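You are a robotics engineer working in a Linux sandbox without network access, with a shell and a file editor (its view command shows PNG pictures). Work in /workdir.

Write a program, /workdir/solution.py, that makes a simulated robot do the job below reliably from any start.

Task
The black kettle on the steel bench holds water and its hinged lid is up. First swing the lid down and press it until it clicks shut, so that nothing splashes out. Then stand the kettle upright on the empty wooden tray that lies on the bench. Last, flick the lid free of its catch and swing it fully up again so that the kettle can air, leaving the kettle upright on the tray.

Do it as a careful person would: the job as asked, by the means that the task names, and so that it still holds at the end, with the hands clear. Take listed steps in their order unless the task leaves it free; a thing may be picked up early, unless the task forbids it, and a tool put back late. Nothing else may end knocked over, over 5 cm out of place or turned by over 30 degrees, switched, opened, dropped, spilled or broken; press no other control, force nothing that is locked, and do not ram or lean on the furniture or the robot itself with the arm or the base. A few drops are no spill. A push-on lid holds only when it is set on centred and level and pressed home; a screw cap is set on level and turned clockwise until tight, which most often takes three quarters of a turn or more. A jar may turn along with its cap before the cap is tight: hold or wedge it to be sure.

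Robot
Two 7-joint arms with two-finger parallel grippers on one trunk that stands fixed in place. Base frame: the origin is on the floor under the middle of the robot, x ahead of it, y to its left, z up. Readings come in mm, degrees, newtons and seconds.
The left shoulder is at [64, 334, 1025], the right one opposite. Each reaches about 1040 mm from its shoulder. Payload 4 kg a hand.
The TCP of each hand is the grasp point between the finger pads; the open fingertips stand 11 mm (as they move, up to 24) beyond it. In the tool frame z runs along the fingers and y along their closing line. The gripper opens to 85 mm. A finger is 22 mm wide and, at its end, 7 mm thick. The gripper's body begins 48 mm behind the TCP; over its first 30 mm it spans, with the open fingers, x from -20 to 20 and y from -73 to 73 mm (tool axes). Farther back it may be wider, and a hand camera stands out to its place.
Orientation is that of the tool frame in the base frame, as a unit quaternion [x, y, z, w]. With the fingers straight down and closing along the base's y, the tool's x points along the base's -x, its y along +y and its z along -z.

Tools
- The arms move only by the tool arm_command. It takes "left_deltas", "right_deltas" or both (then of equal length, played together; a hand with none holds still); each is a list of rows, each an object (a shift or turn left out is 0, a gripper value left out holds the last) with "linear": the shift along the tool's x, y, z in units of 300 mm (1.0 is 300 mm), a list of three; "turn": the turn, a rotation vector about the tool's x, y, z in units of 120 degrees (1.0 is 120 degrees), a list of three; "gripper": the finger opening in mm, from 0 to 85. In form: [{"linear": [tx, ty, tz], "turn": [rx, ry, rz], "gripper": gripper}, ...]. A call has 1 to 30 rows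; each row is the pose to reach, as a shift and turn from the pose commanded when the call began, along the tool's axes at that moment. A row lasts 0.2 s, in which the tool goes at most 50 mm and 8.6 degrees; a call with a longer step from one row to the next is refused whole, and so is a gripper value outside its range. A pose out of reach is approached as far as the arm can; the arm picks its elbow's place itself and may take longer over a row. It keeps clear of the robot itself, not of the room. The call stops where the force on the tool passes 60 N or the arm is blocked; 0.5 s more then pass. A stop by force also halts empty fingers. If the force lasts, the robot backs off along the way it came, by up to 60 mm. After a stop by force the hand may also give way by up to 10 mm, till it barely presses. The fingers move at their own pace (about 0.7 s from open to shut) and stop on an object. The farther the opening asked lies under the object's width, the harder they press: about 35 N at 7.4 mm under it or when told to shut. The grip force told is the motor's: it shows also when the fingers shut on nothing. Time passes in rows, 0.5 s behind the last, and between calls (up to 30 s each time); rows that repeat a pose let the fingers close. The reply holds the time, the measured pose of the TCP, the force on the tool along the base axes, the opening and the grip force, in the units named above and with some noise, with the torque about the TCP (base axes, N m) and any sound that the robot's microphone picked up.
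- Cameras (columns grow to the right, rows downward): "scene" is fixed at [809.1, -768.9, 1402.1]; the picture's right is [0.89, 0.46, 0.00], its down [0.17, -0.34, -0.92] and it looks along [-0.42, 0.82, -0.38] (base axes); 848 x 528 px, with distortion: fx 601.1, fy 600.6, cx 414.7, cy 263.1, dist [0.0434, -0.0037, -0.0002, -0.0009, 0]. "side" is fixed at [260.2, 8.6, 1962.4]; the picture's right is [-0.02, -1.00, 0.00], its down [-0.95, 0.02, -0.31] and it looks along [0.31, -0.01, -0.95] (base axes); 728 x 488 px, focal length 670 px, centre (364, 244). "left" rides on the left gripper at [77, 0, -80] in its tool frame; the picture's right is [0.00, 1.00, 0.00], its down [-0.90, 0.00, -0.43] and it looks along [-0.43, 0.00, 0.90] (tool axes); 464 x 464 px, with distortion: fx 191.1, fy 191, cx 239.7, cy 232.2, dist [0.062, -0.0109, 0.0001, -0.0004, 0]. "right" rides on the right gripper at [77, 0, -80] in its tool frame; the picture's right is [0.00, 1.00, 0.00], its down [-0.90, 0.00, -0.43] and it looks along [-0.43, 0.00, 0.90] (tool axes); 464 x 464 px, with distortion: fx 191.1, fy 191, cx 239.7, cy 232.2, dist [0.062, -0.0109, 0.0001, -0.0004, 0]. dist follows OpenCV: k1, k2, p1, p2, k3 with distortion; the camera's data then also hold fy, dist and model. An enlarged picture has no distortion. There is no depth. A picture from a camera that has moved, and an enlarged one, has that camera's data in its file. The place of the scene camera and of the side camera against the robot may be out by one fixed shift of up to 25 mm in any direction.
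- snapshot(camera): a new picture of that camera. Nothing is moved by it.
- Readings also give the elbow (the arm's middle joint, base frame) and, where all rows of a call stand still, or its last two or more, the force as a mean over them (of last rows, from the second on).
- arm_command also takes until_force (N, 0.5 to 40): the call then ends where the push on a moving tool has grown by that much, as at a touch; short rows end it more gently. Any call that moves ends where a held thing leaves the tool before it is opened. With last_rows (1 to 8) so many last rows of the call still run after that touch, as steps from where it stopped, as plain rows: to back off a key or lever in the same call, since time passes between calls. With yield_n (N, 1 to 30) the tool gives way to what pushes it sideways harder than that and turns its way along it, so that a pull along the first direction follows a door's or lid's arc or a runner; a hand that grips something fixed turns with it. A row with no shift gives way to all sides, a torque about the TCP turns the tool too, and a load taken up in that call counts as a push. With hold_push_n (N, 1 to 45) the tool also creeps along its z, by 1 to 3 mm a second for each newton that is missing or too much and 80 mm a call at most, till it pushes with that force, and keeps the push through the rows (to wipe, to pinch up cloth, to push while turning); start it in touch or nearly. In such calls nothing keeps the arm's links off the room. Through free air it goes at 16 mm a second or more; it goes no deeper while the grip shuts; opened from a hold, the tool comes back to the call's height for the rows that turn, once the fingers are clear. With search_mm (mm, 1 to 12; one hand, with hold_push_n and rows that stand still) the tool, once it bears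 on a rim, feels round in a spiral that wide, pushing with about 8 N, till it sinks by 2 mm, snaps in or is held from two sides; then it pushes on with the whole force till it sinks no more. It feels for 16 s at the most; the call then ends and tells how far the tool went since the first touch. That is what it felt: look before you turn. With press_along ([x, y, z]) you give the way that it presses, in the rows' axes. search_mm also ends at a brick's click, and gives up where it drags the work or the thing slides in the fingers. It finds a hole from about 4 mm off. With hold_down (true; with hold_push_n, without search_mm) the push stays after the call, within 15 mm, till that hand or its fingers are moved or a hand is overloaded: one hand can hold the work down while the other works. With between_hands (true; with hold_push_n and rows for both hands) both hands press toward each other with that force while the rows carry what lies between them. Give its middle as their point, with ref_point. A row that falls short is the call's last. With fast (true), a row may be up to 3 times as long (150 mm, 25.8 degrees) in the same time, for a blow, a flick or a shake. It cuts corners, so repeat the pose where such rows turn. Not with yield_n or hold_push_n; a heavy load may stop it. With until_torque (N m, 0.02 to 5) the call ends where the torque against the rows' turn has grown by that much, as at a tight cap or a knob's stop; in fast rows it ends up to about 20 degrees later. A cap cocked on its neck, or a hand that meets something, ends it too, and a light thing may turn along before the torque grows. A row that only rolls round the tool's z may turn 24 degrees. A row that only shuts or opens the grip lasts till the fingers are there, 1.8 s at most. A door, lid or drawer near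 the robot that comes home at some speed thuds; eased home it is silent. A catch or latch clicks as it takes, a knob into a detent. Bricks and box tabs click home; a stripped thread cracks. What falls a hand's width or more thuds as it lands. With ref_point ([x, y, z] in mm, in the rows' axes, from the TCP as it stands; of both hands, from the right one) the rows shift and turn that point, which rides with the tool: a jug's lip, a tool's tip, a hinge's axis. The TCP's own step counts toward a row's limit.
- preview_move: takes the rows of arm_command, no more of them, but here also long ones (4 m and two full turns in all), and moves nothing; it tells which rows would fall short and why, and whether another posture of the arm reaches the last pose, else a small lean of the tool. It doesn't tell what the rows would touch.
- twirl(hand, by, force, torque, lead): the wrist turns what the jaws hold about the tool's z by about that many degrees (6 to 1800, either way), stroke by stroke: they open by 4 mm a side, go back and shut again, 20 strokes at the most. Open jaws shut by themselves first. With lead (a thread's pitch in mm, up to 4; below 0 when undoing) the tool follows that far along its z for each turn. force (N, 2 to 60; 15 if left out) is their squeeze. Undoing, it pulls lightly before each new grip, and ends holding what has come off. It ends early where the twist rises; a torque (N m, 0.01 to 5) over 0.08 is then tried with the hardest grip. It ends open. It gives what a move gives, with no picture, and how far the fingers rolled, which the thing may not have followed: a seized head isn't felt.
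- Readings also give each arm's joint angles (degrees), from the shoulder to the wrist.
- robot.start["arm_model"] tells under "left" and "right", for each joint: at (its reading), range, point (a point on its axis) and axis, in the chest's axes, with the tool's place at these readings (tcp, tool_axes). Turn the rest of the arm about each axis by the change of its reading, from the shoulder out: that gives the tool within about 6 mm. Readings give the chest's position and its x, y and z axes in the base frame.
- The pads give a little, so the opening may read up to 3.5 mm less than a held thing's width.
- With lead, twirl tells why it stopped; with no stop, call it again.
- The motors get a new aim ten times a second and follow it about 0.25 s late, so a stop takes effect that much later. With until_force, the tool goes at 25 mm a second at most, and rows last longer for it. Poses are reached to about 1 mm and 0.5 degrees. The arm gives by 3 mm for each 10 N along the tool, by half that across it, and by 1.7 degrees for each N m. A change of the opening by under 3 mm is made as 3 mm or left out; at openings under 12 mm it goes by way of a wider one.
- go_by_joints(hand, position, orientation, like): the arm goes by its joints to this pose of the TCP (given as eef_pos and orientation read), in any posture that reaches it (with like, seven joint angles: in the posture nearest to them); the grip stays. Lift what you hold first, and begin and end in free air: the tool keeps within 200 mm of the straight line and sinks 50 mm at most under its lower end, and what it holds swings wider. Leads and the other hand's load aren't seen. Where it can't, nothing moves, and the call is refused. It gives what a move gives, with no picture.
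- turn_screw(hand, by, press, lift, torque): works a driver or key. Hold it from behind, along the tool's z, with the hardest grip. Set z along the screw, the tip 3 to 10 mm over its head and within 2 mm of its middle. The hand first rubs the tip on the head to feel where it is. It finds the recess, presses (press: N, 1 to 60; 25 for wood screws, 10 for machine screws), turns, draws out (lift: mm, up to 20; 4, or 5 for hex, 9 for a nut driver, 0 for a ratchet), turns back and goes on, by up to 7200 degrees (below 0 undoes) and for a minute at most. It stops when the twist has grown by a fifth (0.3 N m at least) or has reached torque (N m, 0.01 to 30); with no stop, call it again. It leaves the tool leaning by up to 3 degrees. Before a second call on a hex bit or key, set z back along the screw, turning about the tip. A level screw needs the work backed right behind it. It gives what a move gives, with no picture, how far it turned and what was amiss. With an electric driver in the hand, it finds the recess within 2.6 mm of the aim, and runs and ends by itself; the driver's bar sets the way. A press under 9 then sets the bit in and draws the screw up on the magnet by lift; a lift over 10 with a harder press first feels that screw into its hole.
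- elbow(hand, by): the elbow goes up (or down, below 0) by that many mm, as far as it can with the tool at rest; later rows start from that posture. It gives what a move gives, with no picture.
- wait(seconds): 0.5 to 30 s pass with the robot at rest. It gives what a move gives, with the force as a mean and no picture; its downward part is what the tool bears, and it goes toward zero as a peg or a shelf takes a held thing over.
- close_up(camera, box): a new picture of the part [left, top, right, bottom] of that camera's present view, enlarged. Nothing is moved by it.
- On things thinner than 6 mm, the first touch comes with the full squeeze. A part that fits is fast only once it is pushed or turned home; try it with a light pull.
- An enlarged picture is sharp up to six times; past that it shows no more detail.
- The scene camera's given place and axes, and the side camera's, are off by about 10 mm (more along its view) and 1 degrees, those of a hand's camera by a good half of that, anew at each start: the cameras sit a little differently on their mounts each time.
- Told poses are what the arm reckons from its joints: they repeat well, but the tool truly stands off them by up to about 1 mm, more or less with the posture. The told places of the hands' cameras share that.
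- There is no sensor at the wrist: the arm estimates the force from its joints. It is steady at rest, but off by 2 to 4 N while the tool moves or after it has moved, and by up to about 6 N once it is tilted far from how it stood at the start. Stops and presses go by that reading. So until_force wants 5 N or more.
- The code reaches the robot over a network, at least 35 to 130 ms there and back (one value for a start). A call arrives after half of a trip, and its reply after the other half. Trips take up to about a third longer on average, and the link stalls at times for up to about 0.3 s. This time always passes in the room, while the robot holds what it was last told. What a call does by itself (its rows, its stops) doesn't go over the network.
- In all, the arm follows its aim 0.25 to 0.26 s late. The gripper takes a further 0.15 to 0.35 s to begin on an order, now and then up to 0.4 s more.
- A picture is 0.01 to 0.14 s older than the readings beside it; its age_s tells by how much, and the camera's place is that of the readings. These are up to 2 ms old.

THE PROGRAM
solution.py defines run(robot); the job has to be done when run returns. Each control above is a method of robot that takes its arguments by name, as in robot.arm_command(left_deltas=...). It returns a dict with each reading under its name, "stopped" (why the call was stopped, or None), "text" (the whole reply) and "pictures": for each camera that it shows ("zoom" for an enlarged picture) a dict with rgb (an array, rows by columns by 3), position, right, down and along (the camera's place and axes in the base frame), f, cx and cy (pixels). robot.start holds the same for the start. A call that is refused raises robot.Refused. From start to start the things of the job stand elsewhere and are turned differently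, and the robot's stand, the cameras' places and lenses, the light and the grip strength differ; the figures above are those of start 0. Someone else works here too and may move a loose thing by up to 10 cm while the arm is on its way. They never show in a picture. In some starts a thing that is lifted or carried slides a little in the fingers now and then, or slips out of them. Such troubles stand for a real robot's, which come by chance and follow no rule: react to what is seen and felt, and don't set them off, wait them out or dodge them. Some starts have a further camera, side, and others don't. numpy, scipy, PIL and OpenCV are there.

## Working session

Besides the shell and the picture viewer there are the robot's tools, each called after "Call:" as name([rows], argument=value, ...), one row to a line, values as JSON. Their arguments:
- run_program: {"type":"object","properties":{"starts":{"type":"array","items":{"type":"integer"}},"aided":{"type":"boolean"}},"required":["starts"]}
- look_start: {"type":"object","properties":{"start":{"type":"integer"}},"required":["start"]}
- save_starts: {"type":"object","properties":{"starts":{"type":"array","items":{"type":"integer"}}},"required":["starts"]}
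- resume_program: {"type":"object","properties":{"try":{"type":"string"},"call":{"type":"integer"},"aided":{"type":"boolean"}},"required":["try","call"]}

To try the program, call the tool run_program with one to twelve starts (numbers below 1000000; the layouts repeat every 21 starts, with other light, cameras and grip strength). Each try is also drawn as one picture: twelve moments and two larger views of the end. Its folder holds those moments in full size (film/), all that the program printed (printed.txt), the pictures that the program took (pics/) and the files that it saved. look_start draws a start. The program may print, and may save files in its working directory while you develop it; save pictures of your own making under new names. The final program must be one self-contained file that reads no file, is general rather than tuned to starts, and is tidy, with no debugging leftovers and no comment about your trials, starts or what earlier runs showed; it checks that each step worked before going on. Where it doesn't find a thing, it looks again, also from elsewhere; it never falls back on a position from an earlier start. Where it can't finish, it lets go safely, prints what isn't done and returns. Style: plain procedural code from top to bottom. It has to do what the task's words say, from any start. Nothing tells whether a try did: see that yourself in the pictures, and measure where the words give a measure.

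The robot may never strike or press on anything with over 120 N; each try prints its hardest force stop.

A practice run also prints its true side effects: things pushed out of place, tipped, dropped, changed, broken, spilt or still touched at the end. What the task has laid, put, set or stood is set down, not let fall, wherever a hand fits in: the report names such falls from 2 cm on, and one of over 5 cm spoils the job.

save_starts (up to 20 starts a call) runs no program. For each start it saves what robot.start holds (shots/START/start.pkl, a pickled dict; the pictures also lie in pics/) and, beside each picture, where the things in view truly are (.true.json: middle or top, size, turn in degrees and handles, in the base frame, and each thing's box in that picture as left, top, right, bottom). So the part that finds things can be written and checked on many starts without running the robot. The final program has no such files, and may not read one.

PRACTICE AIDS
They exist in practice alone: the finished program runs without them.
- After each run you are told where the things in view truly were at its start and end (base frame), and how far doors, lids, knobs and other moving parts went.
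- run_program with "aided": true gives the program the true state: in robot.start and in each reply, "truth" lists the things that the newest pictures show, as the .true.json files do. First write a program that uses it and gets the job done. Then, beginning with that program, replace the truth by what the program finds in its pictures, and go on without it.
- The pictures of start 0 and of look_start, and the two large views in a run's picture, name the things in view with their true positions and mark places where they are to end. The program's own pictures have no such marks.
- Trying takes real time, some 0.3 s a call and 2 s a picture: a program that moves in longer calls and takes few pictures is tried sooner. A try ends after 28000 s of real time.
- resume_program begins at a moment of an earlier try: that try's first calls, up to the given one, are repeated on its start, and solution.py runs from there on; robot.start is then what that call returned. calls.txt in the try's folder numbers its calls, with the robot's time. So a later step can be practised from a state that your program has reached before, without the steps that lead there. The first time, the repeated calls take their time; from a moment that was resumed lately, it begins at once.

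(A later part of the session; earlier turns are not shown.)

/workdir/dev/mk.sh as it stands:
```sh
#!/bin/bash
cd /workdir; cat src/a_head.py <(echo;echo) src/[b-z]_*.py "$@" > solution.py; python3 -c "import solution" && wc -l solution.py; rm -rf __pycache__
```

```bash
cd /workdir && cat src/f_job.py && cat dev/spy.py dev/sum.sh
```

```text
# ---------------------------------------------------------------- reaching

def reach_for(world, choice, grip, opening):
    """Bring the open fingers to a grip (kettle frame), looking again on the way; False if things have changed."""
    hand, planned, clicks = choice["hand"], world["kettle"], world["clicks"]

    def unchanged(camera, slack, sway=SLID):
        return check_kettle(world, [camera], sway) and apart(world["kettle"] @ grip, planned @ grip)[0] < slack

    set_fingers(world, hand, opening)
    for pose in choice["way"][1:3]:
        if not (unchanged(OTHER[hand], 20) or unchanged(hand, 20)) or not move(world, hand, [pose]):
            return False
        world["kettle"] = planned
    for distance, slack, sway in ((40, 20, SLID), (0, 12, STILL)):
        if not unchanged(hand, slack, sway):
            return False
        planned = world["kettle"]
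        if not move(world, hand, [planned @ grip @ shift(z=-distance)], pace=15):
            return False
    return world["clicks"] == clicks


def back_off(world, hand, distance=70):
    """Draw a hand that holds nothing back along its fingers and raise it."""
    if tcp(world, hand)[2, 3] < world["bench"] + 395:
        back = tcp(world, hand) @ shift(z=-distance)
        move(world, hand, [back], pace=20)
        move(world, hand, [raised(back, free_height(world))])


# ---------------------------------------------------------------- the lid

def swing_lid(world, end):
    """Take the lid by its knob and swing it to that angle; shut, it is pressed home. True if that was done."""
    choice = get_ready(world, plan_lid(world, end))
    if not choice:
        return False
    hand, grip = choice["hand"], choice["grip"]
    print("DEV lid", hand, round(choice["cost"], 1), grip[:3, 2])
    done = reach_for(world, choice, lid_frame(world["lid"]) @ grip, 50)
    if done:
        set_fingers(world, hand, 20)
        print("DEV knob gap", gap_of(world, hand), world["reading"][hand + "_grip_force"])
        done = 21 < gap_of(world, hand) < 28
    if done:
        hold = np.linalg.inv(world["kettle"] @ lid_frame(world["lid"])) @ tcp(world, hand)
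        angles = np.linspace(world["lid"], end, 21)[1:]
        done = move(world, hand, [world["kettle"] @ lid_frame(angle) @ hold for angle in angles])
        world["lid"] = LID_STOP if end else 0
    if done and end == 0:
        move(world, hand, [shift(z=-12) @ tcp(world, hand)], pace=3, until_force=11)
    set_fingers(world, hand, 50)
    back_off(world, hand)
    return done


def shut_lid(world):
    for _ in range(5):
        clicks = world["clicks"]
        pressed = swing_lid(world, 0)
        take_stock(world)
        print("DEV shut", pressed, world["clicks"] - clicks, world["lid"])
        if world["lid"] == 0 and (pressed or world["clicks"] > clicks):
            return
    raise Trouble("the lid would not shut")


def open_lid(world):
    for _ in range(5):
        swing_lid(world, LID_STOP + 1)
        take_stock(world)
        if world["lid"] == LID_STOP:
            return
    raise Trouble("the lid would not open fully")


# ---------------------------------------------------------------- choosing how to move the kettle

def tray_middle(world):
    return world["tray"][:3, 3] + TRAY_FLOOR * UP


def stopover(world):
    """The free place on the bench that both hands reach most easily."""
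    nearest = min(world["kettle"][0, 3], world["tray"][0, 3], 575)
    places = np.array([(nearest + x, y, world["bench"]) for x in (0, 40, 80) for y in range(-340, 341, 20)])
    clear = [beside_tray(world, place) > 140 for place in places]
    reach = np.max([np.linalg.norm(places - arm["points"][1], axis=1) for arm in world["arms"].values()], axis=0)
    return places[np.where(clear, reach, np.inf).argmin()]


def looking_ahead(world, choices, plan_next):
    """Rate choices for moving the kettle together with the step that is to follow; best first."""
    later, best = {}, np.inf
    for choice in choices:
        if choice["spin"] not in later and choice["cost"] + 8 < best and len(later) < 12:
            following = plan_next({**world, "kettle": choice["track"][-1]})
            later[choice["spin"]] = following[0]["cost"] if following else np.inf
            best = min(best, choice["cost"] + later[choice["spin"]])
    rated = [{**choice, "cost": choice["cost"] + later.get(choice["spin"], np.inf)} for choice in choices]
    return sorted((choice for choice in rated if choice["cost"] < np.inf), key=lambda choice: choice["cost"])


def plan_onto_tray(world):
    return plan_carry(world, tray_middle(world))


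def next_moves(world):
    """Yields ways to get the kettle on towards the tray, the more direct first, each as an action and its choices."""
    direct = looking_ahead(world, plan_onto_tray(world), lambda there: plan_lid(there, LID_STOP))
    yield carry, [choice for choice in direct if choice["cost"] < 24]
    turns = plan_turn(world)
    limit = direct[0]["cost"] if direct else np.inf
    yield turn_round, [choice for choice in looking_ahead(world, turns, plan_onto_tray) if choice["cost"] < limit]
    yield carry, direct
    place = stopover(world)
    yield carry, looking_ahead(world, plan_carry(world, place), plan_onto_tray)
    yield turn_round, looking_ahead(world, turns, lambda there: plan_carry(there, place))


# ---------------------------------------------------------------- moving the kettle

def turn_round(world, choice):
    """Pinch the handle from above and turn the kettle where it stands."""
    hand = choice["hand"]
    print("DEV turn", hand, choice["spin"], round(choice["cost"], 1), choice["grip"][:3, 2])
    if reach_for(world, choice, choice["grip"], 50):
        set_fingers(world, hand, 0)
        print("DEV top gap", gap_of(world, hand), world["reading"][hand + "_grip_force"])
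        if 19 < gap_of(world, hand) < 28:
            hold = np.linalg.inv(world["kettle"]) @ tcp(world, hand)
            angles = np.linspace(0, choice["spin"], 19)[1:]
            move(world, hand, [world["kettle"] @ turn("z", angle) @ hold for angle in angles], pace=30)
            world["kettle"] = world["kettle"] @ turn("z", choice["spin"])
        set_fingers(world, hand, 50)
    back_off(world, hand)


def carry_to(world, poses, pace=18):
    """Move the kettle that is being held through these poses."""
    hand, in_hand = world["hold"]["hand"], world["hold"]["kettle"]
    done = move(world, hand, [pose @ np.linalg.inv(in_hand) for pose in poses], pace)
    world["kettle"] = tcp(world, hand) @ in_hand
    return done


def borne(world):
    """How much of the kettle's weight the hand bears."""
    return load_on(world, world["hold"]["hand"]) - world["hold"]["empty"]


def hangs_well(world):
    """Whether the hand still bears the kettle, about upright; pictures tell how it hangs in the fingers."""
    hold = world["hold"]
    hand, load = hold["hand"], borne(world)
    world["kettle"] = tcp(world, hand) @ hold["kettle"]
    seen = check_kettle(world, HANDS, HELD)
    print("DEV load", round(load, 1), "gap", gap_of(world, hand), seen, np.array(apart(hold["kettle"], np.linalg.inv(tcp(world, hand)) @ world["kettle"])),
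          "z", round(world["kettle"][2, 3] - 850), "strain", 100 * strain(world["arms"][hand], joints_of(world, hand)[None], world["kettle"][None]))
    hold["kettle"] = np.linalg.inv(tcp(world, hand)) @ world["kettle"]
    return load > 7 and tilt_of(world["kettle"]) < 10


def can_carry_to(world, place):
    """Whether the arm, as it stands, can bring the kettle over a place near by."""
    hand, in_hand = world["hold"]["hand"], world["hold"]["kettle"]
    arm, kettle = world["arms"][hand], raised(place, world["kettle"][2, 3])
    joints, reached = inverse(arm, joints_of(world, hand)[None], (kettle @ np.linalg.inv(in_hand))[None], 8)
    return reached[0] and strain(arm, joints, kettle[None])[0] < 0.975


def watch_tray(world, hand):
    """Look with the free hand where the tray lies now; True if it is found."""
    middle = world["tray"][:3, 3]
    if fit_tray(world, [look(world, hand, middle, 300)], world["tray"]):
        return True
    corners = tray_parts()[0][1][::6]
    rim = applied(world["tray"], np.linspace(corners, np.roll(corners, 1, axis=0), 8).reshape(-1, 3))
    balls = np.vstack([robot_balls(world, [OTHER[hand]]), kettle_balls(world["kettle"], 0)])

    def hidden(azimuth, elevation):
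        return 30 * np.mean(~unhidden(middle + VIEW_DISTANCE * direction(azimuth, elevation), rim, balls))

    for choice in plan_views(world, hand, middle + 100 * UP, [(0, 0)], hidden)[:3]:
        if travel(world, hand, choice["way"][0], choice["posture"]):
            break
    return fit_tray(world, [look(world, hand, middle, 300)], world["tray"]) or search_tray(world, [hand])


def free_place(world, track):
    """The place on the track, clear of the tray, that lies nearest to the kettle."""
    pose = min([track[0]] + [pose for pose in track if beside_tray(world, pose[:3, 3]) > 130],
               key=lambda pose: apart(pose, world["kettle"])[0])
    return standing(*pose[:2, 3], floor_at(world, pose[:3, 3]), yaw_of(pose))


def set_down(world, place):
    """Lower the kettle onto a place till the hand bears it no more, and let go."""
    hand = world["hold"]["hand"]
    if borne(world) > 7:
        carry_to(world, [raised(place, world["kettle"][2, 3])])
        carry_to(world, [shift(z=-2) @ place], pace=5)
    for _ in range(20):
        load = borne(world)
        print("DEV down", round(load, 1))
        if load < 4 or not move(world, hand, [shift(z=-2.5) @ tcp(world, hand)]):
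            break
    set_fingers(world, hand, LOOP_OPENING)
    x, y, _ = position = world["kettle"][:3, 3]
    world.update(kettle=standing(x, y, floor_at(world, position), yaw_of(world["kettle"])), hold=None)


def carry(world, choice):
    """Carry the kettle by its handle along the choice's track; where that goes wrong, it is set down on the way."""
    hand, goal = choice["hand"], choice["track"][-1]
    print("DEV carry", hand, choice["spin"], round(choice["cost"], 1), choice["grip"][:3, 2], goal[:3, 3])
    if reach_for(world, choice, choice["grip"], LOOP_OPENING):
        empty = load_on(world, hand)
        set_fingers(world, hand, 42)
        print("DEV handle gap", gap_of(world, hand), world["reading"][hand + "_grip_force"])
        world["hold"] = {"hand": hand, "empty": empty, "kettle": np.linalg.inv(tcp(world, hand)) @ world["kettle"]}
        track = carry_track(world["kettle"], goal[:3, 3], choice["spin"])
        going = 43.5 < gap_of(world, hand) < 58
        for part, pace in ((track[1:2], 8), (track[2:5], 18), (track[5:-1], 18)):
            going = going and carry_to(world, part, pace) & hangs_well(world)
        if going and goal[2, 3] > world["bench"]:
            going = watch_tray(world, OTHER[hand]) and hangs_well(world)
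            goal = standing(*tray_middle(world), yaw_of(track[-1]))
        if not (going and can_carry_to(world, goal)):
            print("DEV ABORT")
        set_down(world, goal if going and can_carry_to(world, goal) else free_place(world, track))
    back_off(world, hand, 65)


def stands_on_tray(world):
    """Look at kettle and tray: whether the one stands flat on the other's floor."""
    find_tray(world)
    return (on_tray(world, world["kettle"][:3, 3]) < [70, 16]).all()


def put_on_tray(world):
    for _ in range(8):
        if stands_on_tray(world):
            return
        if world["lid"]:
            shut_lid(world)
        for action, choices in next_moves(world):
            choice = get_ready(world, choices)
            if choice:
                action(world, choice)
                break
        take_stock(world)
    raise Trouble("the kettle could not be brought onto the tray")


# ---------------------------------------------------------------- the job

def run(robot):
    start = robot.start
    world = {"robot": robot, "reading": start, "clicks": 0, "bench": BENCH_HEIGHT, "lid": LID_UP, "hold": None,
             "kettle": shift(600, 0, BENCH_HEIGHT),
             "arms": {hand: read_arm(start, hand) for hand in HANDS}, "mounts": {hand: np.eye(4) for hand in HANDS}}
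    world["lenses"] = {hand: {**start["pictures"][hand], "in_tool": np.linalg.inv(tcp(world, hand))
                              @ camera_pose(start["pictures"][hand])} for hand in HANDS}
    try:
        for hand in HANDS:
            move(world, hand, [raised(tcp(world, hand), world["bench"] + 385)])
        find_kettle(world)
        for hand in HANDS:
            rest(world, OTHER[hand])
            calibrate(world, hand)
        shut_lid(world)
        put_on_tray(world)
        open_lid(world)
        print("Done.")
    except Trouble as trouble:
        print("Not done:", trouble)


import pickle, sys
np.set_printoptions(precision=1,suppress=True,linewidth=200)
import builtins
_LOGF=[]
def print(*a,**k):
    if not _LOGF: _LOGF.append(open('log.txt','w'))
    builtins.print(*a,file=_LOGF[0],flush=True)
    if str(a[0]).startswith(('Done','Not done')): builtins.print(*a)
TR={}; LOG=[]; LAST={'n':0}
_note=note
def note(world,reply):
    LAST['n']+=1
    for t in reply.get('truth') or []:
        o=TR.get(t['name'])
        if t['name']=='wood tray': t['centre']=t['top']; t['tilt']=0
        if o and t['name'] in('kettle','wood tray') and np.abs(np.array(o['centre'])-t['centre']).max()>3 and (t['name']!='kettle' or not world.get('hold')): print('   TRUTH',LAST['n'],t['name'],o['centre'],o['yaw'],'->',t['centre'],t['yaw'],t['tilt'])
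        TR[t['name']]=t
    LAST['reply']=reply
    ex=[x for x in reply['text'].split('\n') if not x.startswith(('left_','right_','chest','t:','right joints','left joints','taken','every row','stops so far')) and 'times;' not in x]
    if ex: print('   >>',LAST['n'],reply.get('t'),[x[:130] for x in ex])
    return _note(world,reply)
def _err(P):
    if 'kettle' not in TR: return f"at {P[:3,3]} {yaw_of(P):.0f} tilt {np.degrees(np.arccos(min(1,P[2,2]))):.1f}"
    k=TR['kettle']
    return f"err {applied(P,np.array([31.5,0,98]))-k['centre']} {wrapped(yaw_of(P)-k['yaw']):.1f} tilt {np.degrees(np.arccos(min(1,P[2,2]))):.0f}/{k['tilt']} lid {TR['kettle lid']['now']}"
_look=look
def look(world,hand,*a):
    v=_look(world,hand,*a)
    LOG.append(dict(tag=sys._getframe(1).f_code.co_name,n=LAST['n'],hand=hand,pic=dict(LAST['reply']['pictures']['zoom']),balls=v['balls'],truth=dict(TR),tool=tcp(world,hand),mount=world['mounts'][hand],kettle=world['kettle'],lid=world['lid'],tray=world.get('tray')))
    return v
_fw=fits_well
def fits_well(views,lid,pose,*a):
    thing='kettle'; parts=kettle_parts(lid)
    ok=_fw(views,lid,pose,*a); s,l=agreement(views,thing,parts,pose); hs,hl=agreement(views,thing,parts,pose,'handle')
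    LOG[-1]['fit']=pose
    who=sys._getframe(1).f_code.co_name
    if who!='<genexpr>' or not ok: print(f"  {LAST['n']} {who[:5]} {LOG[-1]['hand'][0] if len(views)==1 else 'b'} {'ok' if ok else 'BAD'} {s:.2f}/{l} h{hs:.2f}/{hl} {_err(pose)}")
    return ok
_ft=fit_tray
def fit_tray(world,views,guess):
    ok=_ft(world,views,guess); T=world.get('tray',guess)
    print(f"  {LAST['n']} tray {LOG[-1]['hand'][0]} {ok}",(T[:2,3]-TR['wood tray']['top'][:2]) if 'wood tray' in TR else T[:2,3])
    return ok
_run=run
def run(robot):
    try: _run(robot)
    finally:
        print('END',{k:(v.get('centre'),v.get('now'),v.get('tilt')) for k,v in TR.items() if k in('kettle','kettle lid','wood tray')})
        pickle.dump(LOG,open('log.pkl','wb'))
#!/bin/bash
# short view of a run's logs
for d in /workdir/runs/$1_*; do echo "== $(basename $d)"; grep -hE "TRUTH|BAD|ABORT|DEV (turn|carry|refused|not ready|handle gap|load)|stopped|out of reach|thud|Done|Not done|tray . False" $d/log.txt | grep -vE "changed by as much|find_ b BAD" | cut -c1-${2:-150}; done
```

```bash
cd /workdir && dev/mk.sh dev/spy.py
```

```text
1292 solution.py
```

Call:
run_program(starts=[8,10,11,12,13,14,15,16], aided=true)

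```text
start 8: the program ran to its end; ended at 198 s after 133 calls; force stops 0; side effects: none; picture: runs/019_start8/film.png
truly, at the start (base frame, mm): kettle lid middle [560.0, -162.0, 1105.0], turned to 74.9 degrees (shut 0.0, open 82.0); kettle middle [545.0, -160.0, 948.0], turned -9.0 degrees; wood tray top [487.0, 271.0, 856.0], turned -106.0 degrees; kettle switch middle [553.0, -259.0, 872.0], turned to 0.0 degrees (shut 0.0, open 14.0)
truly, at the end (base frame, mm): kettle lid middle [540.0, 262.0, 1112.0], turned to 82.0 degrees (shut 0.0, open 82.0); kettle middle [519.0, 264.0, 954.0], turned -7.0 degrees; wood tray top [487.0, 271.0, 856.0], turned -106.0 degrees
truly, parts that move: kettle lid turns from 0 (shut) to 82 (open) degrees: 74.9 at the start, -0 to 82 on the way, 82 at the end; kettle switch turns from 0 (shut) to 14 (open) degrees: 0 at the start, 0 to 0 on the way, 0 at the end; middle bench drawer slides from 0 (shut) to 340 (open) mm: 0 at the start, 0 to 0 on the way, 0 at the end; right box clip turns from 0 (shut) to 198 (open) degrees: 197 at the start, 197 to 197 on the way, 197 at the end; left box clip turns from 0 (shut) to 198 (open) degrees: 197 at the start, 197 to 197 on the way, 197 at the end
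Done.

start 10: the program ran to its end; ended at 191 s after 128 calls; force stops 0; side effects: none; picture: runs/019_start10/film.png
truly, at the start (base frame, mm): kettle lid middle [637.0, -293.0, 1105.0], turned to 74.9 degrees (shut 0.0, open 82.0); kettle middle [632.0, -279.0, 948.0], turned -71.0 degrees; wood tray top [575.0, 195.0, 856.0], turned -10.0 degrees; kettle switch middle [548.0, -332.0, 872.0], turned to 0.0 degrees (shut 0.0, open 14.0)
truly, at the end (base frame, mm): kettle lid middle [607.0, 155.0, 1112.0], turned to 81.8 degrees (shut 0.0, open 82.0); kettle middle [593.0, 171.0, 954.0], turned -50.0 degrees; wood tray top [575.0, 195.0, 856.0], turned -10.0 degrees
truly, parts that move: kettle lid turns from 0 (shut) to 82 (open) degrees: 74.9 at the start, -0 to 81.9 on the way, 81.8 at the end; kettle switch turns from 0 (shut) to 14 (open) degrees: 0 at the start, 0 to 0 on the way, 0 at the end; middle bench drawer slides from 0 (shut) to 340 (open) mm: 0 at the start, 0 to 0 on the way, 0 at the end; right bench drawer slides from 0 (shut) to 340 (open) mm: 0 at the start, 0 to 0 on the way, 0 at the end; right box clip turns from 0 (shut) to 198 (open) degrees: 197 at the start, 197 to 197 on the way, 197 at the end; left box clip turns from 0 (shut) to 198 (open) degrees: 197 at the start, 197 to 197 on the way, 197 at the end
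Done.

start 11: the program ran to its end; ended at 184 s after 128 calls; force stops 0; side effects: none; picture: runs/019_start11/film.png
truly, at the start (base frame, mm): kettle lid middle [598.0, -270.0, 1105.0], turned to 74.9 degrees (shut 0.0, open 82.0); kettle middle [583.0, -265.0, 948.0], turned -20.0 degrees; wood tray top [502.0, 160.0, 856.0], turned 0.0 degrees; wooden tray middle [502.0, 160.0, 861.0], turned 0.0 degrees
truly, at the end (base frame, mm): kettle lid middle [555.0, 153.0, 1112.0], turned to 82.0 degrees (shut 0.0, open 82.0); kettle middle [534.0, 156.0, 954.0], turned -8.0 degrees; wood tray top [502.0, 160.0, 856.0], turned 0.0 degrees
truly, parts that move: kettle lid turns from 0 (shut) to 82 (open) degrees: 74.9 at the start, 0 to 82 on the way, 82 at the end; kettle switch turns from 0 (shut) to 14 (open) degrees: 0 at the start, 0 to 0 on the way, 0 at the end; middle bench drawer slides from 0 (shut) to 340 (open) mm: 0 at the start, 0 to 0 on the way, 0 at the end; right box clip turns from 0 (shut) to 198 (open) degrees: 197 at the start, 197 to 197 on the way, 197 at the end; left box clip turns from 0 (shut) to 198 (open) degrees: 197 at the start, 197 to 197 on the way, 197 at the end
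Done.

start 12: the program ran to its end; ended at 303 s after 202 calls; force stops 0; side effects: none; picture: runs/019_start12/film.png
truly, at the start (base frame, mm): kettle lid middle [496.0, -321.0, 1105.0], turned to 74.9 degrees (shut 0.0, open 82.0); kettle middle [498.0, -336.0, 948.0], turned 94.0 degrees; wood tray top [693.0, 292.0, 856.0], turned -173.0 degrees; wooden tray middle [693.0, 292.0, 861.0], turned -173.0 degrees
truly, at the end (base frame, mm): kettle lid middle [641.0, 290.0, 1112.0], turned to 81.8 degrees (shut 0.0, open 82.0); kettle middle [662.0, 292.0, 954.0], turned -176.0 degrees; wood tray top [693.0, 292.0, 856.0], turned -173.0 degrees
truly, parts that move: kettle lid turns from 0 (shut) to 82 (open) degrees: 74.9 at the start, -0 to 81.8 on the way, 81.8 at the end; kettle switch turns from 0 (shut) to 14 (open) degrees: 0 at the start, 0 to 0 on the way, 0 at the end; middle bench drawer slides from 0 (shut) to 340 (open) mm: 0 at the start, 0 to 0 on the way, 0 at the end; left bench drawer slides from 0 (shut) to 340 (open) mm: 0 at the start, 0 to 0 on the way, 0 at the end; left box clip turns from 0 (shut) to 198 (open) degrees: 197 at the start, 197 to 197 on the way, 197 at the end
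Done.

start 13: the program ran to its end; ended at 336 s after 237 calls; force stops 0; side effects: none; picture: runs/019_start13/film.png
truly, at the start (base frame, mm): kettle lid middle [749.0, -204.0, 1105.0], turned to 74.9 degrees (shut 0.0, open 82.0); kettle middle [745.0, -190.0, 948.0], turned -75.0 degrees; wood tray top [676.0, 251.0, 856.0], turned 106.0 degrees
truly, at the end (base frame, mm): kettle lid middle [677.0, 244.0, 1055.0], turned to -0.0 degrees (shut 0.0, open 82.0); kettle middle [685.0, 217.0, 954.0], turned -74.0 degrees; wood tray top [676.0, 251.0, 856.0], turned 106.0 degrees
truly, parts that move: kettle lid turns from 0 (shut) to 82 (open) degrees: 74.9 at the start, -0 to 74.9 on the way, -0 at the end; kettle switch turns from 0 (shut) to 14 (open) degrees: 0 at the start, 0 to 0 on the way, 0 at the end; middle bench drawer slides from 0 (shut) to 340 (open) mm: 0 at the start, 0 to 0 on the way, 0 at the end; right box clip turns from 0 (shut) to 198 (open) degrees: 197 at the start, 197 to 197 on the way, 197 at the end; left box clip turns from 0 (shut) to 198 (open) degrees: 197 at the start, 197 to 197 on the way, 197 at the end
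Not done: the lid would not open fully

start 14: the program ran to its end; ended at 211 s after 140 calls; force stops 0; side effects: none; picture: runs/019_start14/film.png
truly, at the start (base frame, mm): kettle lid middle [628.0, -230.0, 1105.0], turned to 74.9 degrees (shut 0.0, open 82.0); kettle middle [624.0, -244.0, 948.0], turned 73.0 degrees; wood tray top [601.0, 182.0, 856.0], turned 46.0 degrees
truly, at the end (base frame, mm): kettle lid middle [559.0, 213.0, 1112.0], turned to 81.7 degrees (shut 0.0, open 82.0); kettle middle [576.0, 200.0, 954.0], turned 142.0 degrees; wood tray top [601.0, 182.0, 856.0], turned 46.0 degrees
truly, parts that move: kettle lid turns from 0 (shut) to 82 (open) degrees: 74.9 at the start, -0 to 81.8 on the way, 81.7 at the end; kettle switch turns from 0 (shut) to 14 (open) degrees: 0 at the start, 0 to 0 on the way, 0 at the end; right box clip turns from 0 (shut) to 198 (open) degrees: 197 at the start, 197 to 197 on the way, 197 at the end; middle bench drawer slides from 0 (shut) to 340 (open) mm: 0 at the start, 0 to 0 on the way, 0 at the end; left box clip turns from 0 (shut) to 198 (open) degrees: 197 at the start, 197 to 197 on the way, 197 at the end
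Done.

start 15: the program ran to its end; ended at 219 s after 137 calls; force stops 0; side effects: none; picture: runs/019_start15/film.png
truly, at the start (base frame, mm): kettle lid middle [563.0, -147.0, 1105.0], turned to 74.9 degrees (shut 0.0, open 82.0); kettle middle [578.0, -148.0, 948.0], turned 177.0 degrees; wood tray top [656.0, 236.0, 856.0], turned -90.0 degrees; kettle switch middle [558.0, -50.0, 872.0], turned to 0.0 degrees (shut 0.0, open 14.0)
truly, at the end (base frame, mm): kettle lid middle [601.0, 249.0, 1112.0], turned to 82.0 degrees (shut 0.0, open 82.0); kettle middle [622.0, 244.0, 954.0], turned 166.0 degrees; wood tray top [656.0, 236.0, 856.0], turned -90.0 degrees
truly, parts that move: kettle lid turns from 0 (shut) to 82 (open) degrees: 74.9 at the start, -0 to 82 on the way, 82 at the end; kettle switch turns from 0 (shut) to 14 (open) degrees: 0 at the start, 0 to 0 on the way, 0 at the end; middle bench drawer slides from 0 (shut) to 340 (open) mm: 0 at the start, 0 to 0 on the way, 0 at the end
Done.

start 16: the program ran to its end; ended at 205 s after 130 calls; force stops 0; side effects: none; picture: runs/019_start16/film.png
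truly, at the start (base frame, mm): kettle lid middle [697.0, -337.0, 1105.0], turned to 74.9 degrees (shut 0.0, open 82.0); kettle middle [694.0, -322.0, 948.0], turned -84.0 degrees; wood tray top [574.0, 262.0, 856.0], turned -103.0 degrees; kettle switch middle [601.0, -357.0, 872.0], turned to 0.0 degrees (shut 0.0, open 14.0)
truly, at the end (base frame, mm): kettle lid middle [599.0, 216.0, 1112.0], turned to 82.0 degrees (shut 0.0, open 82.0); kettle middle [589.0, 236.0, 954.0], turned -63.0 degrees; wood tray top [574.0, 262.0, 856.0], turned -103.0 degrees
truly, parts that move: kettle lid turns from 0 (shut) to 82 (open) degrees: 74.9 at the start, -0 to 82 on the way, 82 at the end; kettle switch turns from 0 (shut) to 14 (open) degrees: 0 at the start, 0 to 0 on the way, 0 at the end; middle bench drawer slides from 0 (shut) to 340 (open) mm: 0 at the start, 0 to 0 on the way, 0 at the end; right bench drawer slides from 0 (shut) to 340 (open) mm: 0 at the start, 0 to 0 on the way, 0 at the end
Done.
```

```bash
cd /workdir && dev/sum.sh 019; tail -80 runs/019_start13/log.txt | cut -c1-200
```

```text
== 019_start10
DEV carry right 20 18.5 [ 0.   0.9 -0.3] [573.6 194.3 856. ]
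DEV handle gap 47.2 17.8
DEV load 14.1 gap 47.5 True [3.3 0.7] z 50 strain [82.3]
DEV load 13.8 gap 48.0 True [0.8 0.9] z 45 strain [88.6]
DEV load 13.4 gap 48.0 True [1.1 0.9] z 45 strain [90.9]
DEV load 14.3 gap 48.0 True [0.4 0.6] z 44 strain [90.9]
Done.
== 019_start11
DEV carry right 10 7.5 [ 0.   1.  -0.2] [504.5 160.1 856. ]
DEV handle gap 46.8 27.8
DEV load 14.7 gap 46.8 True [6.3 0.9] z 50 strain [80.6]
DEV load 14.9 gap 46.8 True [2.1 0.9] z 46 strain [78.4]
DEV load 14.8 gap 47.2 True [2.4 0.4] z 46 strain [85.]
DEV load 14.7 gap 47.2 True [0.3 0.2] z 46 strain [85.]
Done.
== 019_start12
DEV not ready 0 right
DEV not ready 1 right
DEV not ready 2 right
DEV turn right 60 19.7 [-0.  0. -1.]
  81 check r BAD 0.49/588 h0.67/174 err [ 2.2 21.2  0. ] 0.3 tilt 0/0 lid -0.0
DEV turn right 60 19.6 [-0.  0. -1.]
  101 check r BAD 0.46/588 h0.69/174 err [ 2.1 20.4  0. ] 0.2 tilt 0/0 lid -0.0
DEV turn right 60 19.7 [-0.  0. -1.]
   TRUTH 124 kettle [496.0, -335.0, 948.0] 94.0 -> [470.0, -353.0, 948.0] 154.0 0
DEV carry left 30 16.3 [ 0.   0.9 -0.3] [692.9 290.3 856. ]
DEV handle gap 47.5 14.6
DEV load 14.5 gap 49.2 True [6.6 1.3] z 48 strain [89.2]
DEV load 15.3 gap 49.5 True [3.1 0.9] z 45 strain [60.2]
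DEV load 15.7 gap 48.8 True [3.9 1.1] z 49 strain [82.2]
DEV load 15.6 gap 48.8 True [0.3 0.1] z 49 strain [82.1]
DEV refused right it found no way there; nothing moved
DEV not ready 0 right
Done.
== 019_start13
   >> 18 36.4 ['left hand out of reach, approached as far as the arm can: row 11 (row 11: joint 6, 7 at its end (1 is at the shoulder); short by 1']
   >> 20 37.2 ['left hand out of reach, approached as far as the arm can: row 1 (row 1: joint 6, 7 at its end (1 is at the shoulder); short by 3.0']
   >> 22 38.0 ['left hand out of reach, approached as far as the arm can: row 1 (row 1: joint 6, 7 at its end (1 is at the shoulder); short by 2.0']
DEV carry right -40 26.2 [ 0.   0.9 -0.3] [575. -80. 850.]
DEV handle gap 47.2 17.4
DEV load 14.7 gap 48.3 True [3.2 0.7] z 45 strain [69.2]
DEV load 14.8 gap 48.8 True [1.4 1. ] z 47 strain [63.]
DEV load 14.5 gap 48.8 True [1.  1.5] z 44 strain [78.8]
DEV carry left 40 15.4 [ 0.   0.9 -0.3] [673.9 252.5 856. ]
DEV handle gap 47.2 17.5
DEV load 15.6 gap 48.3 True [2.7 0.9] z 43 strain [85.8]
DEV load 15.7 gap 48.3 True [3.  0.7] z 51 strain [80.8]
DEV load 13.9 gap 48.8 True [1.8 0.9] z 45 strain [79.3]
DEV load 13.9 gap 48.8 True [0.8 0.3] z 45 strain [79.3]
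  158 check r BAD 0.50/459 h0.00/0 err [-1.1  0.8  0. ] -0.3 tilt 0/0 lid -0.0
  176 check r BAD 0.31/291 h0.00/0 err [-16.5  -6.6   0. ] 1.1 tilt 0/0 lid -0.0
  194 check r BAD 0.30/288 h0.00/0 err [-16.7  -7.    0. ] 1.2 tilt 0/0 lid -0.0
  212 check r BAD 0.29/291 h0.00/0 err [-17.3  -3.2   0. ] 1.2 tilt 0/0 lid -0.0
  230 check r BAD 0.25/285 h0.00/0 err [-18.2  -6.3   0. ] -0.4 tilt 0/0 lid -0.0
Not done: the lid would not open fully
== 019_start14
DEV refused left it found no way there; nothing moved
DEV not ready 0 left
DEV refused left it found no way there; nothing moved
DEV not ready 1 left
DEV refused left it found no way there; nothing moved
DEV not ready 2 left
DEV refused left it found no way there; nothing moved
DEV not ready 4 left
DEV refused left it found no way there; nothing moved
DEV not ready 8 left
DEV refused left it found no way there; nothing moved
DEV not ready 16 left
DEV carry right 70 14.5 [ 0.  -0.9 -0.3] [601.2 181.  856. ]
DEV handle gap 46.4 21.2
DEV load 16.2 gap 46.4 True [1.9 0.7] z 50 strain [77.6]
DEV load 14.1 gap 46.8 True [5.2 1.9] z 44 strain [77.5]
DEV load 14.1 gap 47.2 True [3.5 1.1] z 42 strain [85.2]
DEV load 14.2 gap 47.2 True [0.6 0.2] z 42 strain [85.3]
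Done.
== 019_start15
DEV not ready 0 right
DEV carry right -10 13.1 [ 0.  -0.9 -0.3] [654.3 237.4 856. ]
DEV handle gap 48.4 16.0
DEV load 13.9 gap 49.2 True [11.   4.1] z 38 strain [48.4]
DEV load 14.5 gap 49.2 True [3.4 3.4] z 44 strain [53.5]
DEV load 14.8 gap 49.2 True [1.1 3.5] z 47 strain [82.6]
DEV load 14.9 gap 49.2 True [0.1 0.2] z 47 strain [82.6]
Done.
== 019_start16
DEV carry right 20 17.8 [ 0.   0.9 -0.3] [574.1 264.3 856. ]
DEV handle gap 48.3 15.1
DEV load 15.1 gap 49.6 True [5.6 1.1] z 42 strain [56.6]
DEV load 13.3 gap 50.0 True [1.6 1.1] z 48 strain [56.9]
DEV load 15.3 gap 50.0 True [1.8 0.8] z 42 strain [88.4]
DEV load 15.4 gap 50.0 True [0.4 0.1] z 42 strain [88.4]
Done.
== 019_start8
DEV not ready 0 right
DEV carry right 0 13.9 [ 0.   1.  -0.2] [485.4 270.4 856. ]
DEV handle gap 48.1 18.3
DEV load 13.0 gap 48.4 True [1.1 1. ] z 47 strain [82.7]
DEV load 13.4 gap 48.9 True [2.  1.1] z 47 strain [69.7]
DEV load 14.2 gap 49.1 True [2.8 0.9] z 45 strain [85.6]
DEV load 14.2 gap 49.1 True [0.8 0.2] z 45 strain [85.6]
Done.
  10 find_ r ok 0.81/1284 h0.84/429 err [5.1 2.  0. ] 0.5 tilt 0/0 lid 74.9
   >> 18 36.4 ['left hand out of reach, approached as far as the arm can: row 11 (row 11: joint 6, 7 at its end (1 is at the shoulder); short by 1']
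   >> 20 37.2 ['left hand out of reach, approached as far as the arm can: row 1 (row 1: joint 6, 7 at its end (1 is at the shoulder); short by 3.0']
   >> 22 38.0 ['left hand out of reach, approached as far as the arm can: row 1 (row 1: joint 6, 7 at its end (1 is at the shoulder); short by 2.0']
DEV lid right 1.7 [ 0.   0.7 -0.7]
  41 check l ok 0.82/1173 h0.55/60 err [-2.   2.3  0. ] 0.2 tilt 0/0 lid 74.9
  43 check l ok 0.82/1176 h0.50/60 err [-2.   2.4  0. ] 0.2 tilt 0/0 lid 74.9
  45 check r ok 0.92/708 h1.00/108 err [0.4 0.7 0. ] -0.0 tilt 0/0 lid 74.9
  47 check r ok 0.93/438 h0.00/0 err [ 0.4 -0.7  0. ] 0.1 tilt 0/0 lid 74.9
DEV knob gap 24.0 11.4
   >> 50 88.3 ['heard: click']
  58 take_ b ok 0.79/2085 h0.96/480 err [-0.2 -0.7  0. ] 0.1 tilt 0/0 lid -0.0
DEV shut True 1 0
  61 tray l True [-2.   1.5]
DEV carry right -40 26.2 [ 0.   0.9 -0.3] [575. -80. 850.]
  66 check l ok 0.80/930 h0.90/60 err [-2.7  4.5  0. ] 0.8 tilt 0/0 lid -0.0
  68 check l ok 0.81/933 h1.00/60 err [-2.3  2.4  0. ] 0.2 tilt 0/0 lid -0.0
  70 check r ok 0.82/1077 h0.81/405 err [0.6 0.3 0. ] 0.4 tilt 0/0 lid -0.0
  72 check r ok 0.81/534 h0.77/282 err [0.8 0.4 0. ] 0.4 tilt 0/0 lid -0.0
DEV handle gap 47.2 17.4
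  79 check b ok 0.68/1128 h0.52/162 err [-1.   0.1 -1.4] 0.9 tilt 2/1 lid -0.0
DEV load 14.7 gap 48.3 True [3.2 0.7] z 45 strain [69.2]
  83 check b ok 0.83/1170 h0.68/213 err [-0.6  0.9  0.2] 0.6 tilt 1/1 lid -0.0
DEV load 14.8 gap 48.8 True [1.4 1. ] z 47 strain [63.]
  87 check b ok 0.87/1089 h0.75/288 err [-1.1 -0.1 -0.2] 0.0 tilt 0/0 lid -0.0
DEV load 14.5 gap 48.8 True [1.  1.5] z 44 strain [78.8]
DEV down 10.3
DEV down 3.8
  100 take_ b ok 0.90/1791 h0.90/342 err [-1.   0.6  0. ] -0.1 tilt 0/0 lid -0.0
  103 tray l True [-2.1  1.5]
DEV carry left 40 15.4 [ 0.   0.9 -0.3] [673.9 252.5 856. ]
  108 check r ok 0.90/807 h0.86/87 err [0.  0.8 0. ] 0.8 tilt 0/0 lid -0.0
  110 check r ok 0.91/810 h0.86/87 err [-0.   0.7  0. ] 0.7 tilt 0/0 lid -0.0
  112 check l ok 0.84/1098 h0.93/405 err [-0.9 -0.4  0. ] 0.3 tilt 0/0 lid -0.0
  114 check l ok 0.93/552 h0.95/264 err [-0.8 -0.4  0. ] 0.2 tilt 0/0 lid -0.0
DEV handle gap 47.2 17.5
  121 check b ok 0.93/825 h0.97/183 err [0.7 1.7 0.7] 0.6 tilt 1/1 lid -0.0
DEV load 15.6 gap 48.3 True [2.7 0.9] z 43 strain [85.8]
  125 check b ok 0.90/888 h0.84/111 err [-0.7  0.5  1.3] -0.2 tilt 1/1 lid -0.0
DEV load 15.7 gap 48.3 True [3.  0.7] z 51 strain [80.8]
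  129 check b ok 0.88/804 h0.91/282 err [1.  0.9 0.1] -0.2 tilt 1/0 lid -0.0
DEV load 13.9 gap 48.8 True [1.8 0.9] z 45 strain [79.3]
  130 tray r True [-0.9 -1.8]
  133 check b ok 0.88/801 h0.95/279 err [ 0.1  0.7 -0. ] -0.3 tilt 1/0 lid -0.0
DEV load 13.9 gap 48.8 True [0.8 0.3] z 45 strain [79.3]
DEV down 7.1
DEV down 3.4
  146 take_ b ok 0.76/1821 h0.93/375 err [-1.   0.5  0. ] 0.3 tilt 0/0 lid -0.0
  149 tray l True [-1.9  1.1]
DEV lid right 5.2 [-0.4  0.7 -0.5]
  154 check l ok 0.84/882 h0.98/123 err [-2.1  1.1  0. ] 0.2 tilt 0/0 lid -0.0
  156 check l ok 0.84/882 h0.95/123 err [-2.   1.1  0. ] 0.2 tilt 0/0 lid -0.0
  158 check r BAD 0.50/459 h0.00/0 err [-1.1  0.8  0. ] -0.3 tilt 0/0 lid -0.0
  165 take_ b ok 0.76/1821 h0.93/375 err [-0.9  0.4  0. ] 0.3 tilt 0/0 lid -0.0
DEV lid right 5.2 [-0.4  0.7 -0.5]
  170 check l ok 0.85/885 h0.95/126 err [-2.2  1.   0. ] 0.3 tilt 0/0 lid -0.0
  172 check l ok 0.86/882 h0.98/123 err [-2.1  1.1  0. ] 0.2 tilt 0/0 lid -0.0
  174 check r ok 0.52/465 h0.00/0 err [-0.6  0.6  0. ] 1.2 tilt 0/0 lid -0.0
  176 check r BAD 0.31/291 h0.00/0 err [-16.5  -6.6   0. ] 1.1 tilt 0/0 lid -0.0
  183 take_ b ok 0.76/1824 h0.98/378 err [-0.6 -0.   0. ] 0.3 tilt 0/0 lid -0.0
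DEV lid right 5.2 [-0.4  0.7 -0.5]
  188 check l ok 0.86/882 h0.98/123 err [-2.2  1.1  0. ] 0.2 tilt 0/0 lid -0.0
  190 check l ok 0.86/882 h0.95/123 err [-2.2  1.1  0. ] 0.2 tilt 0/0 lid -0.0
  192 check r ok 0.51/459 h0.00/0 err [-0.6  0.5  0. ] 1.2 tilt 0/0 lid -0.0
  194 check r BAD 0.30/288 h0.00/0 err [-16.7  -7.    0. ] 1.2 tilt 0/0 lid -0.0
  201 take_ b ok 0.75/1821 h0.90/375 err [-1.   0.5  0. ] 0.2 tilt 0/0 lid -0.0
DEV lid right 5.2 [-0.4  0.7 -0.5]
  206 check l ok 0.85/882 h0.98/123 err [-2.1  1.   0. ] 0.2 tilt 0/0 lid -0.0
  208 check l ok 0.86/885 h0.95/126 err [-2.1  1.2  0. ] 0.3 tilt 0/0 lid -0.0
  210 check r ok 0.54/462 h0.00/0 err [-0.5  0.2  0. ] 1.3 tilt 0/0 lid -0.0
  212 check r BAD 0.29/291 h0.00/0 err [-17.3  -3.2   0. ] 1.2 tilt 0/0 lid -0.0
  219 take_ b ok 0.76/1818 h0.96/378 err [-1.   0.3  0. ] 0.3 tilt 0/0 lid -0.0
DEV lid right 5.2 [-0.4  0.7 -0.5]
  224 check l ok 0.86/882 h0.98/123 err [-2.1  1.   0. ] 0.2 tilt 0/0 lid -0.0
  226 check l ok 0.87/882 h0.98/123 err [-2.2  1.2  0. ] 0.2 tilt 0/0 lid -0.0
  228 check r ok 0.62/462 h0.00/0 err [-2.4 -0.5  0. ] -0.4 tilt 0/0 lid -0.0
  230 check r BAD 0.25/285 h0.00/0 err [-18.2  -6.3   0. ] -0.4 tilt 0/0 lid -0.0
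  237 take_ b ok 0.76/1818 h0.95/375 err [-0.9  0.4  0. ] 0.3 tilt 0/0 lid -0.0
Not done: the lid would not open fully
END {'kettle lid': ([677.0, 244.0, 1055.0], -0.0, None), 'kettle': ([685.0, 217.0, 954.0], None, 0), 'wood tray': ([676.0, 251.0, 856.0], None, 0)}
```

View /workdir/runs/019_start13/film.png

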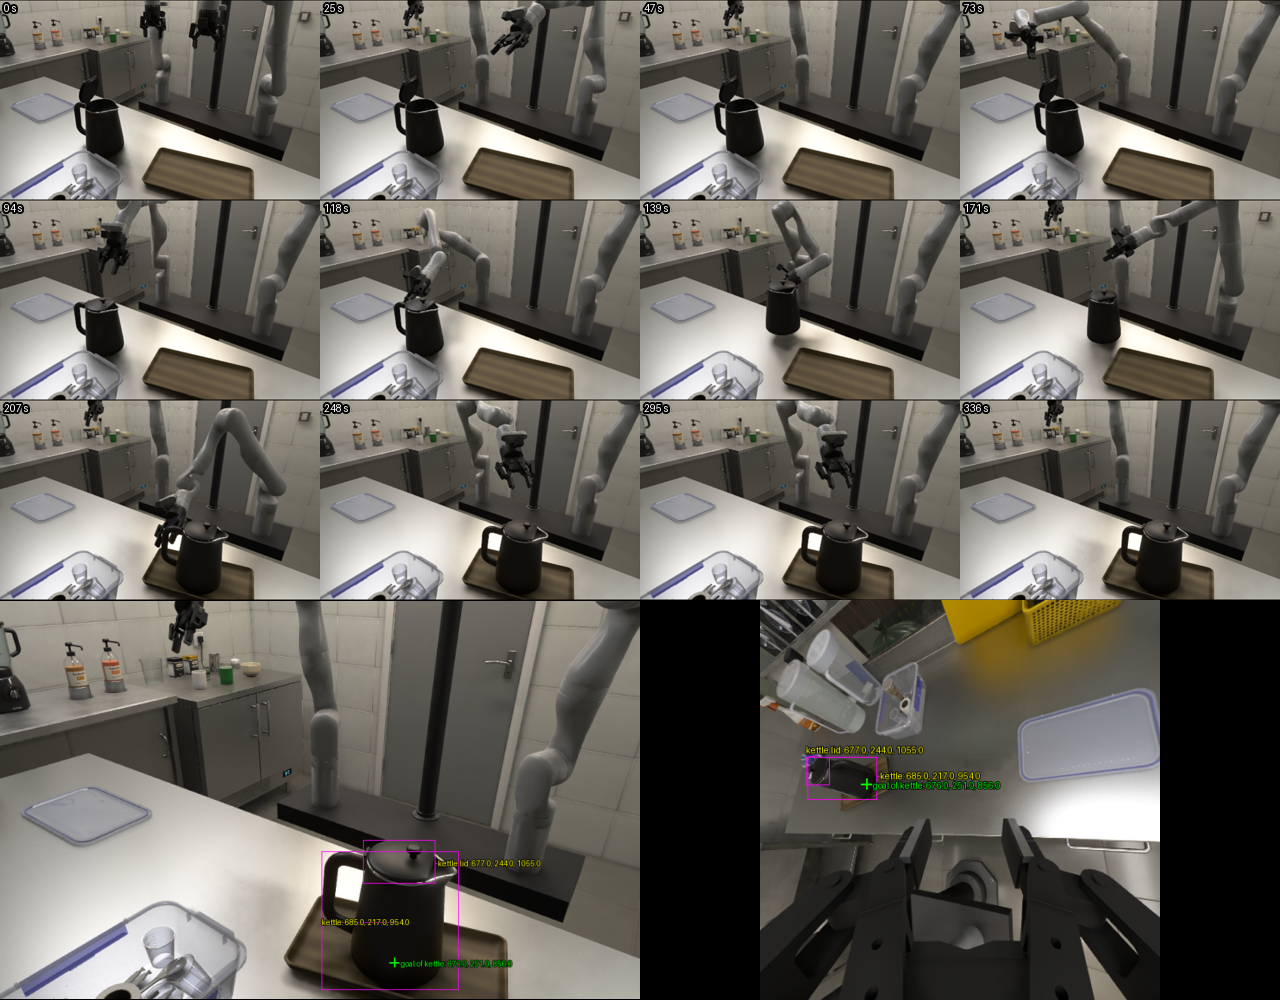

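```bash
cd /workdir && cat dev/v1.py dev/lib.py; python3 dev/v1.py 019_start13:158,176,212 019_start12:81,101,79
```

```text
exec(open('/workdir/dev/lib.py').read())
ims=[]
for a in sys.argv[1:]:
    run,ns=a.split(':'); L=pickle.load(open(f'/workdir/runs/{run}/log.pkl','rb'))
    for n in map(int,ns.split(',')):
        i=[k for k,l in enumerate(L) if l['n']==n][0]; l=L[i]; v=toview(l,l['mount'])
        P=next((m['fit'] for m in L[i:i+4] if 'fit' in m),l['kettle'])
        sh=[('kettle',kettle_parts(l['lid']),P)]
        if 'tray' in l['tag'] and l['tray'] is not None: sh=[('tray',tray_parts(),l['tray'])]
        im=draw(v,sh,mask=True); cv2.putText(im,f'{run} {n}',(5,15),0,0.5,(255,255,0),1); ims.append(im)
sheet(ims,min(3,len(ims)))
import pickle,json,glob,time,sys,os
exec(''.join(open('/workdir/src/'+f).read() for f in sorted(os.listdir('/workdir/src')) if f.endswith('.py')))
np.set_printoptions(precision=1,suppress=True,linewidth=200)
def truth(s):
    T={}
    for f in glob.glob(f'/workdir/shots/{s%21}/pics/*.true.json'):
        for t in json.load(open(f))['things']: T[t['name']]=t
    k=T['kettle']; w=T['wood tray']
    return standing(*k['centre'][:2],850,k['yaw'])@shift(-31.5),standing(*w['top'][:2],850,w['yaw'])
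def mkworld(s):
    d=pickle.load(open(f'/workdir/shots/{s}/start.pkl','rb')); K,T=truth(s)
    w=dict(arms={h:read_arm(d,h) for h in HANDS},reading=dict(d),bench=850,kettle=K,tray=T,lid=75,mounts={h:np.eye(4) for h in HANDS},start=d)
    for h in HANDS: w['reading'][h+'_joint angles']=list(REST_POSTURE)
    return w
_mk=mkworld
def mkworld(s):
    w=_mk(s); d=pickle.load(open(f'/workdir/shots/{s}/start.pkl','rb'))
    w['lenses']={h:{**d['pictures'][h],'in_tool':np.linalg.inv(tcp({'reading':d},h))@camera_pose(d['pictures'][h])} for h in HANDS}
    return w
def toview(l,mount=np.eye(4)):
    class R:
        def close_up(s,**k): return {'text':'','pictures':{'zoom':l['pic']}}
    global robot_balls
    rb=robot_balls; robot_balls=lambda w:l['balls']
    v=look({'robot':R(),'clicks':0,'lenses':{l['hand']:{'rgb':l['pic']['rgb']}},'mounts':{l['hand']:mount}},l['hand']); robot_balls=rb
    v['rgb']=l['pic']['rgb']; return v
def ltruth(l):
    k=l['truth']['kettle']; w=l['truth']['wood tray']
    return standing(*k['centre'][:2],k['foot_top_z'][0],k['yaw'])@shift(-31.5),standing(*w['top'][:2],850,w['yaw']),l['truth']['kettle lid']['now']
def draw(v,shapes=(),mask=False,sc=1):
    im=(255*(v['rgb']/255)**0.7).astype(np.uint8)
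    if mask:
        g=np.stack(np.meshgrid(np.arange(464),np.arange(464)),-1); ray=np.concatenate([(g-v['centre'])/v['f'],np.ones((464,464,1))],-1)*300
        m=~unhidden(v['camera'][:3,3],applied(v['camera'],ray),v['balls']); im[m,2]=im[m,2]//2+80
    im=cv2.resize(im,None,fx=sc,fy=sc)
    for thing,parts,pose in shapes:
        e=edges_near(v,thing,parts,pose,6); px=projected(v,applied(pose,e['points']))[0]; hit=e['clear']&(np.abs(e['off'])<1.2+1/e['scale'])
        for q,h in zip(px,hit): cv2.circle(im,(int((q[0]+.5)*sc),int((q[1]+.5)*sc)),1,(0,255,0) if h else (255,0,0),-1)
    return im
def sheet(ims,cols,name='/workdir/pics/z.png'):
    ims=list(ims)+[0*ims[0]]*(-len(ims)%cols)
    cv2.imwrite(name,np.vstack([np.hstack(ims[i:i+cols]) for i in range(0,len(ims),cols)])[...,::-1])
```

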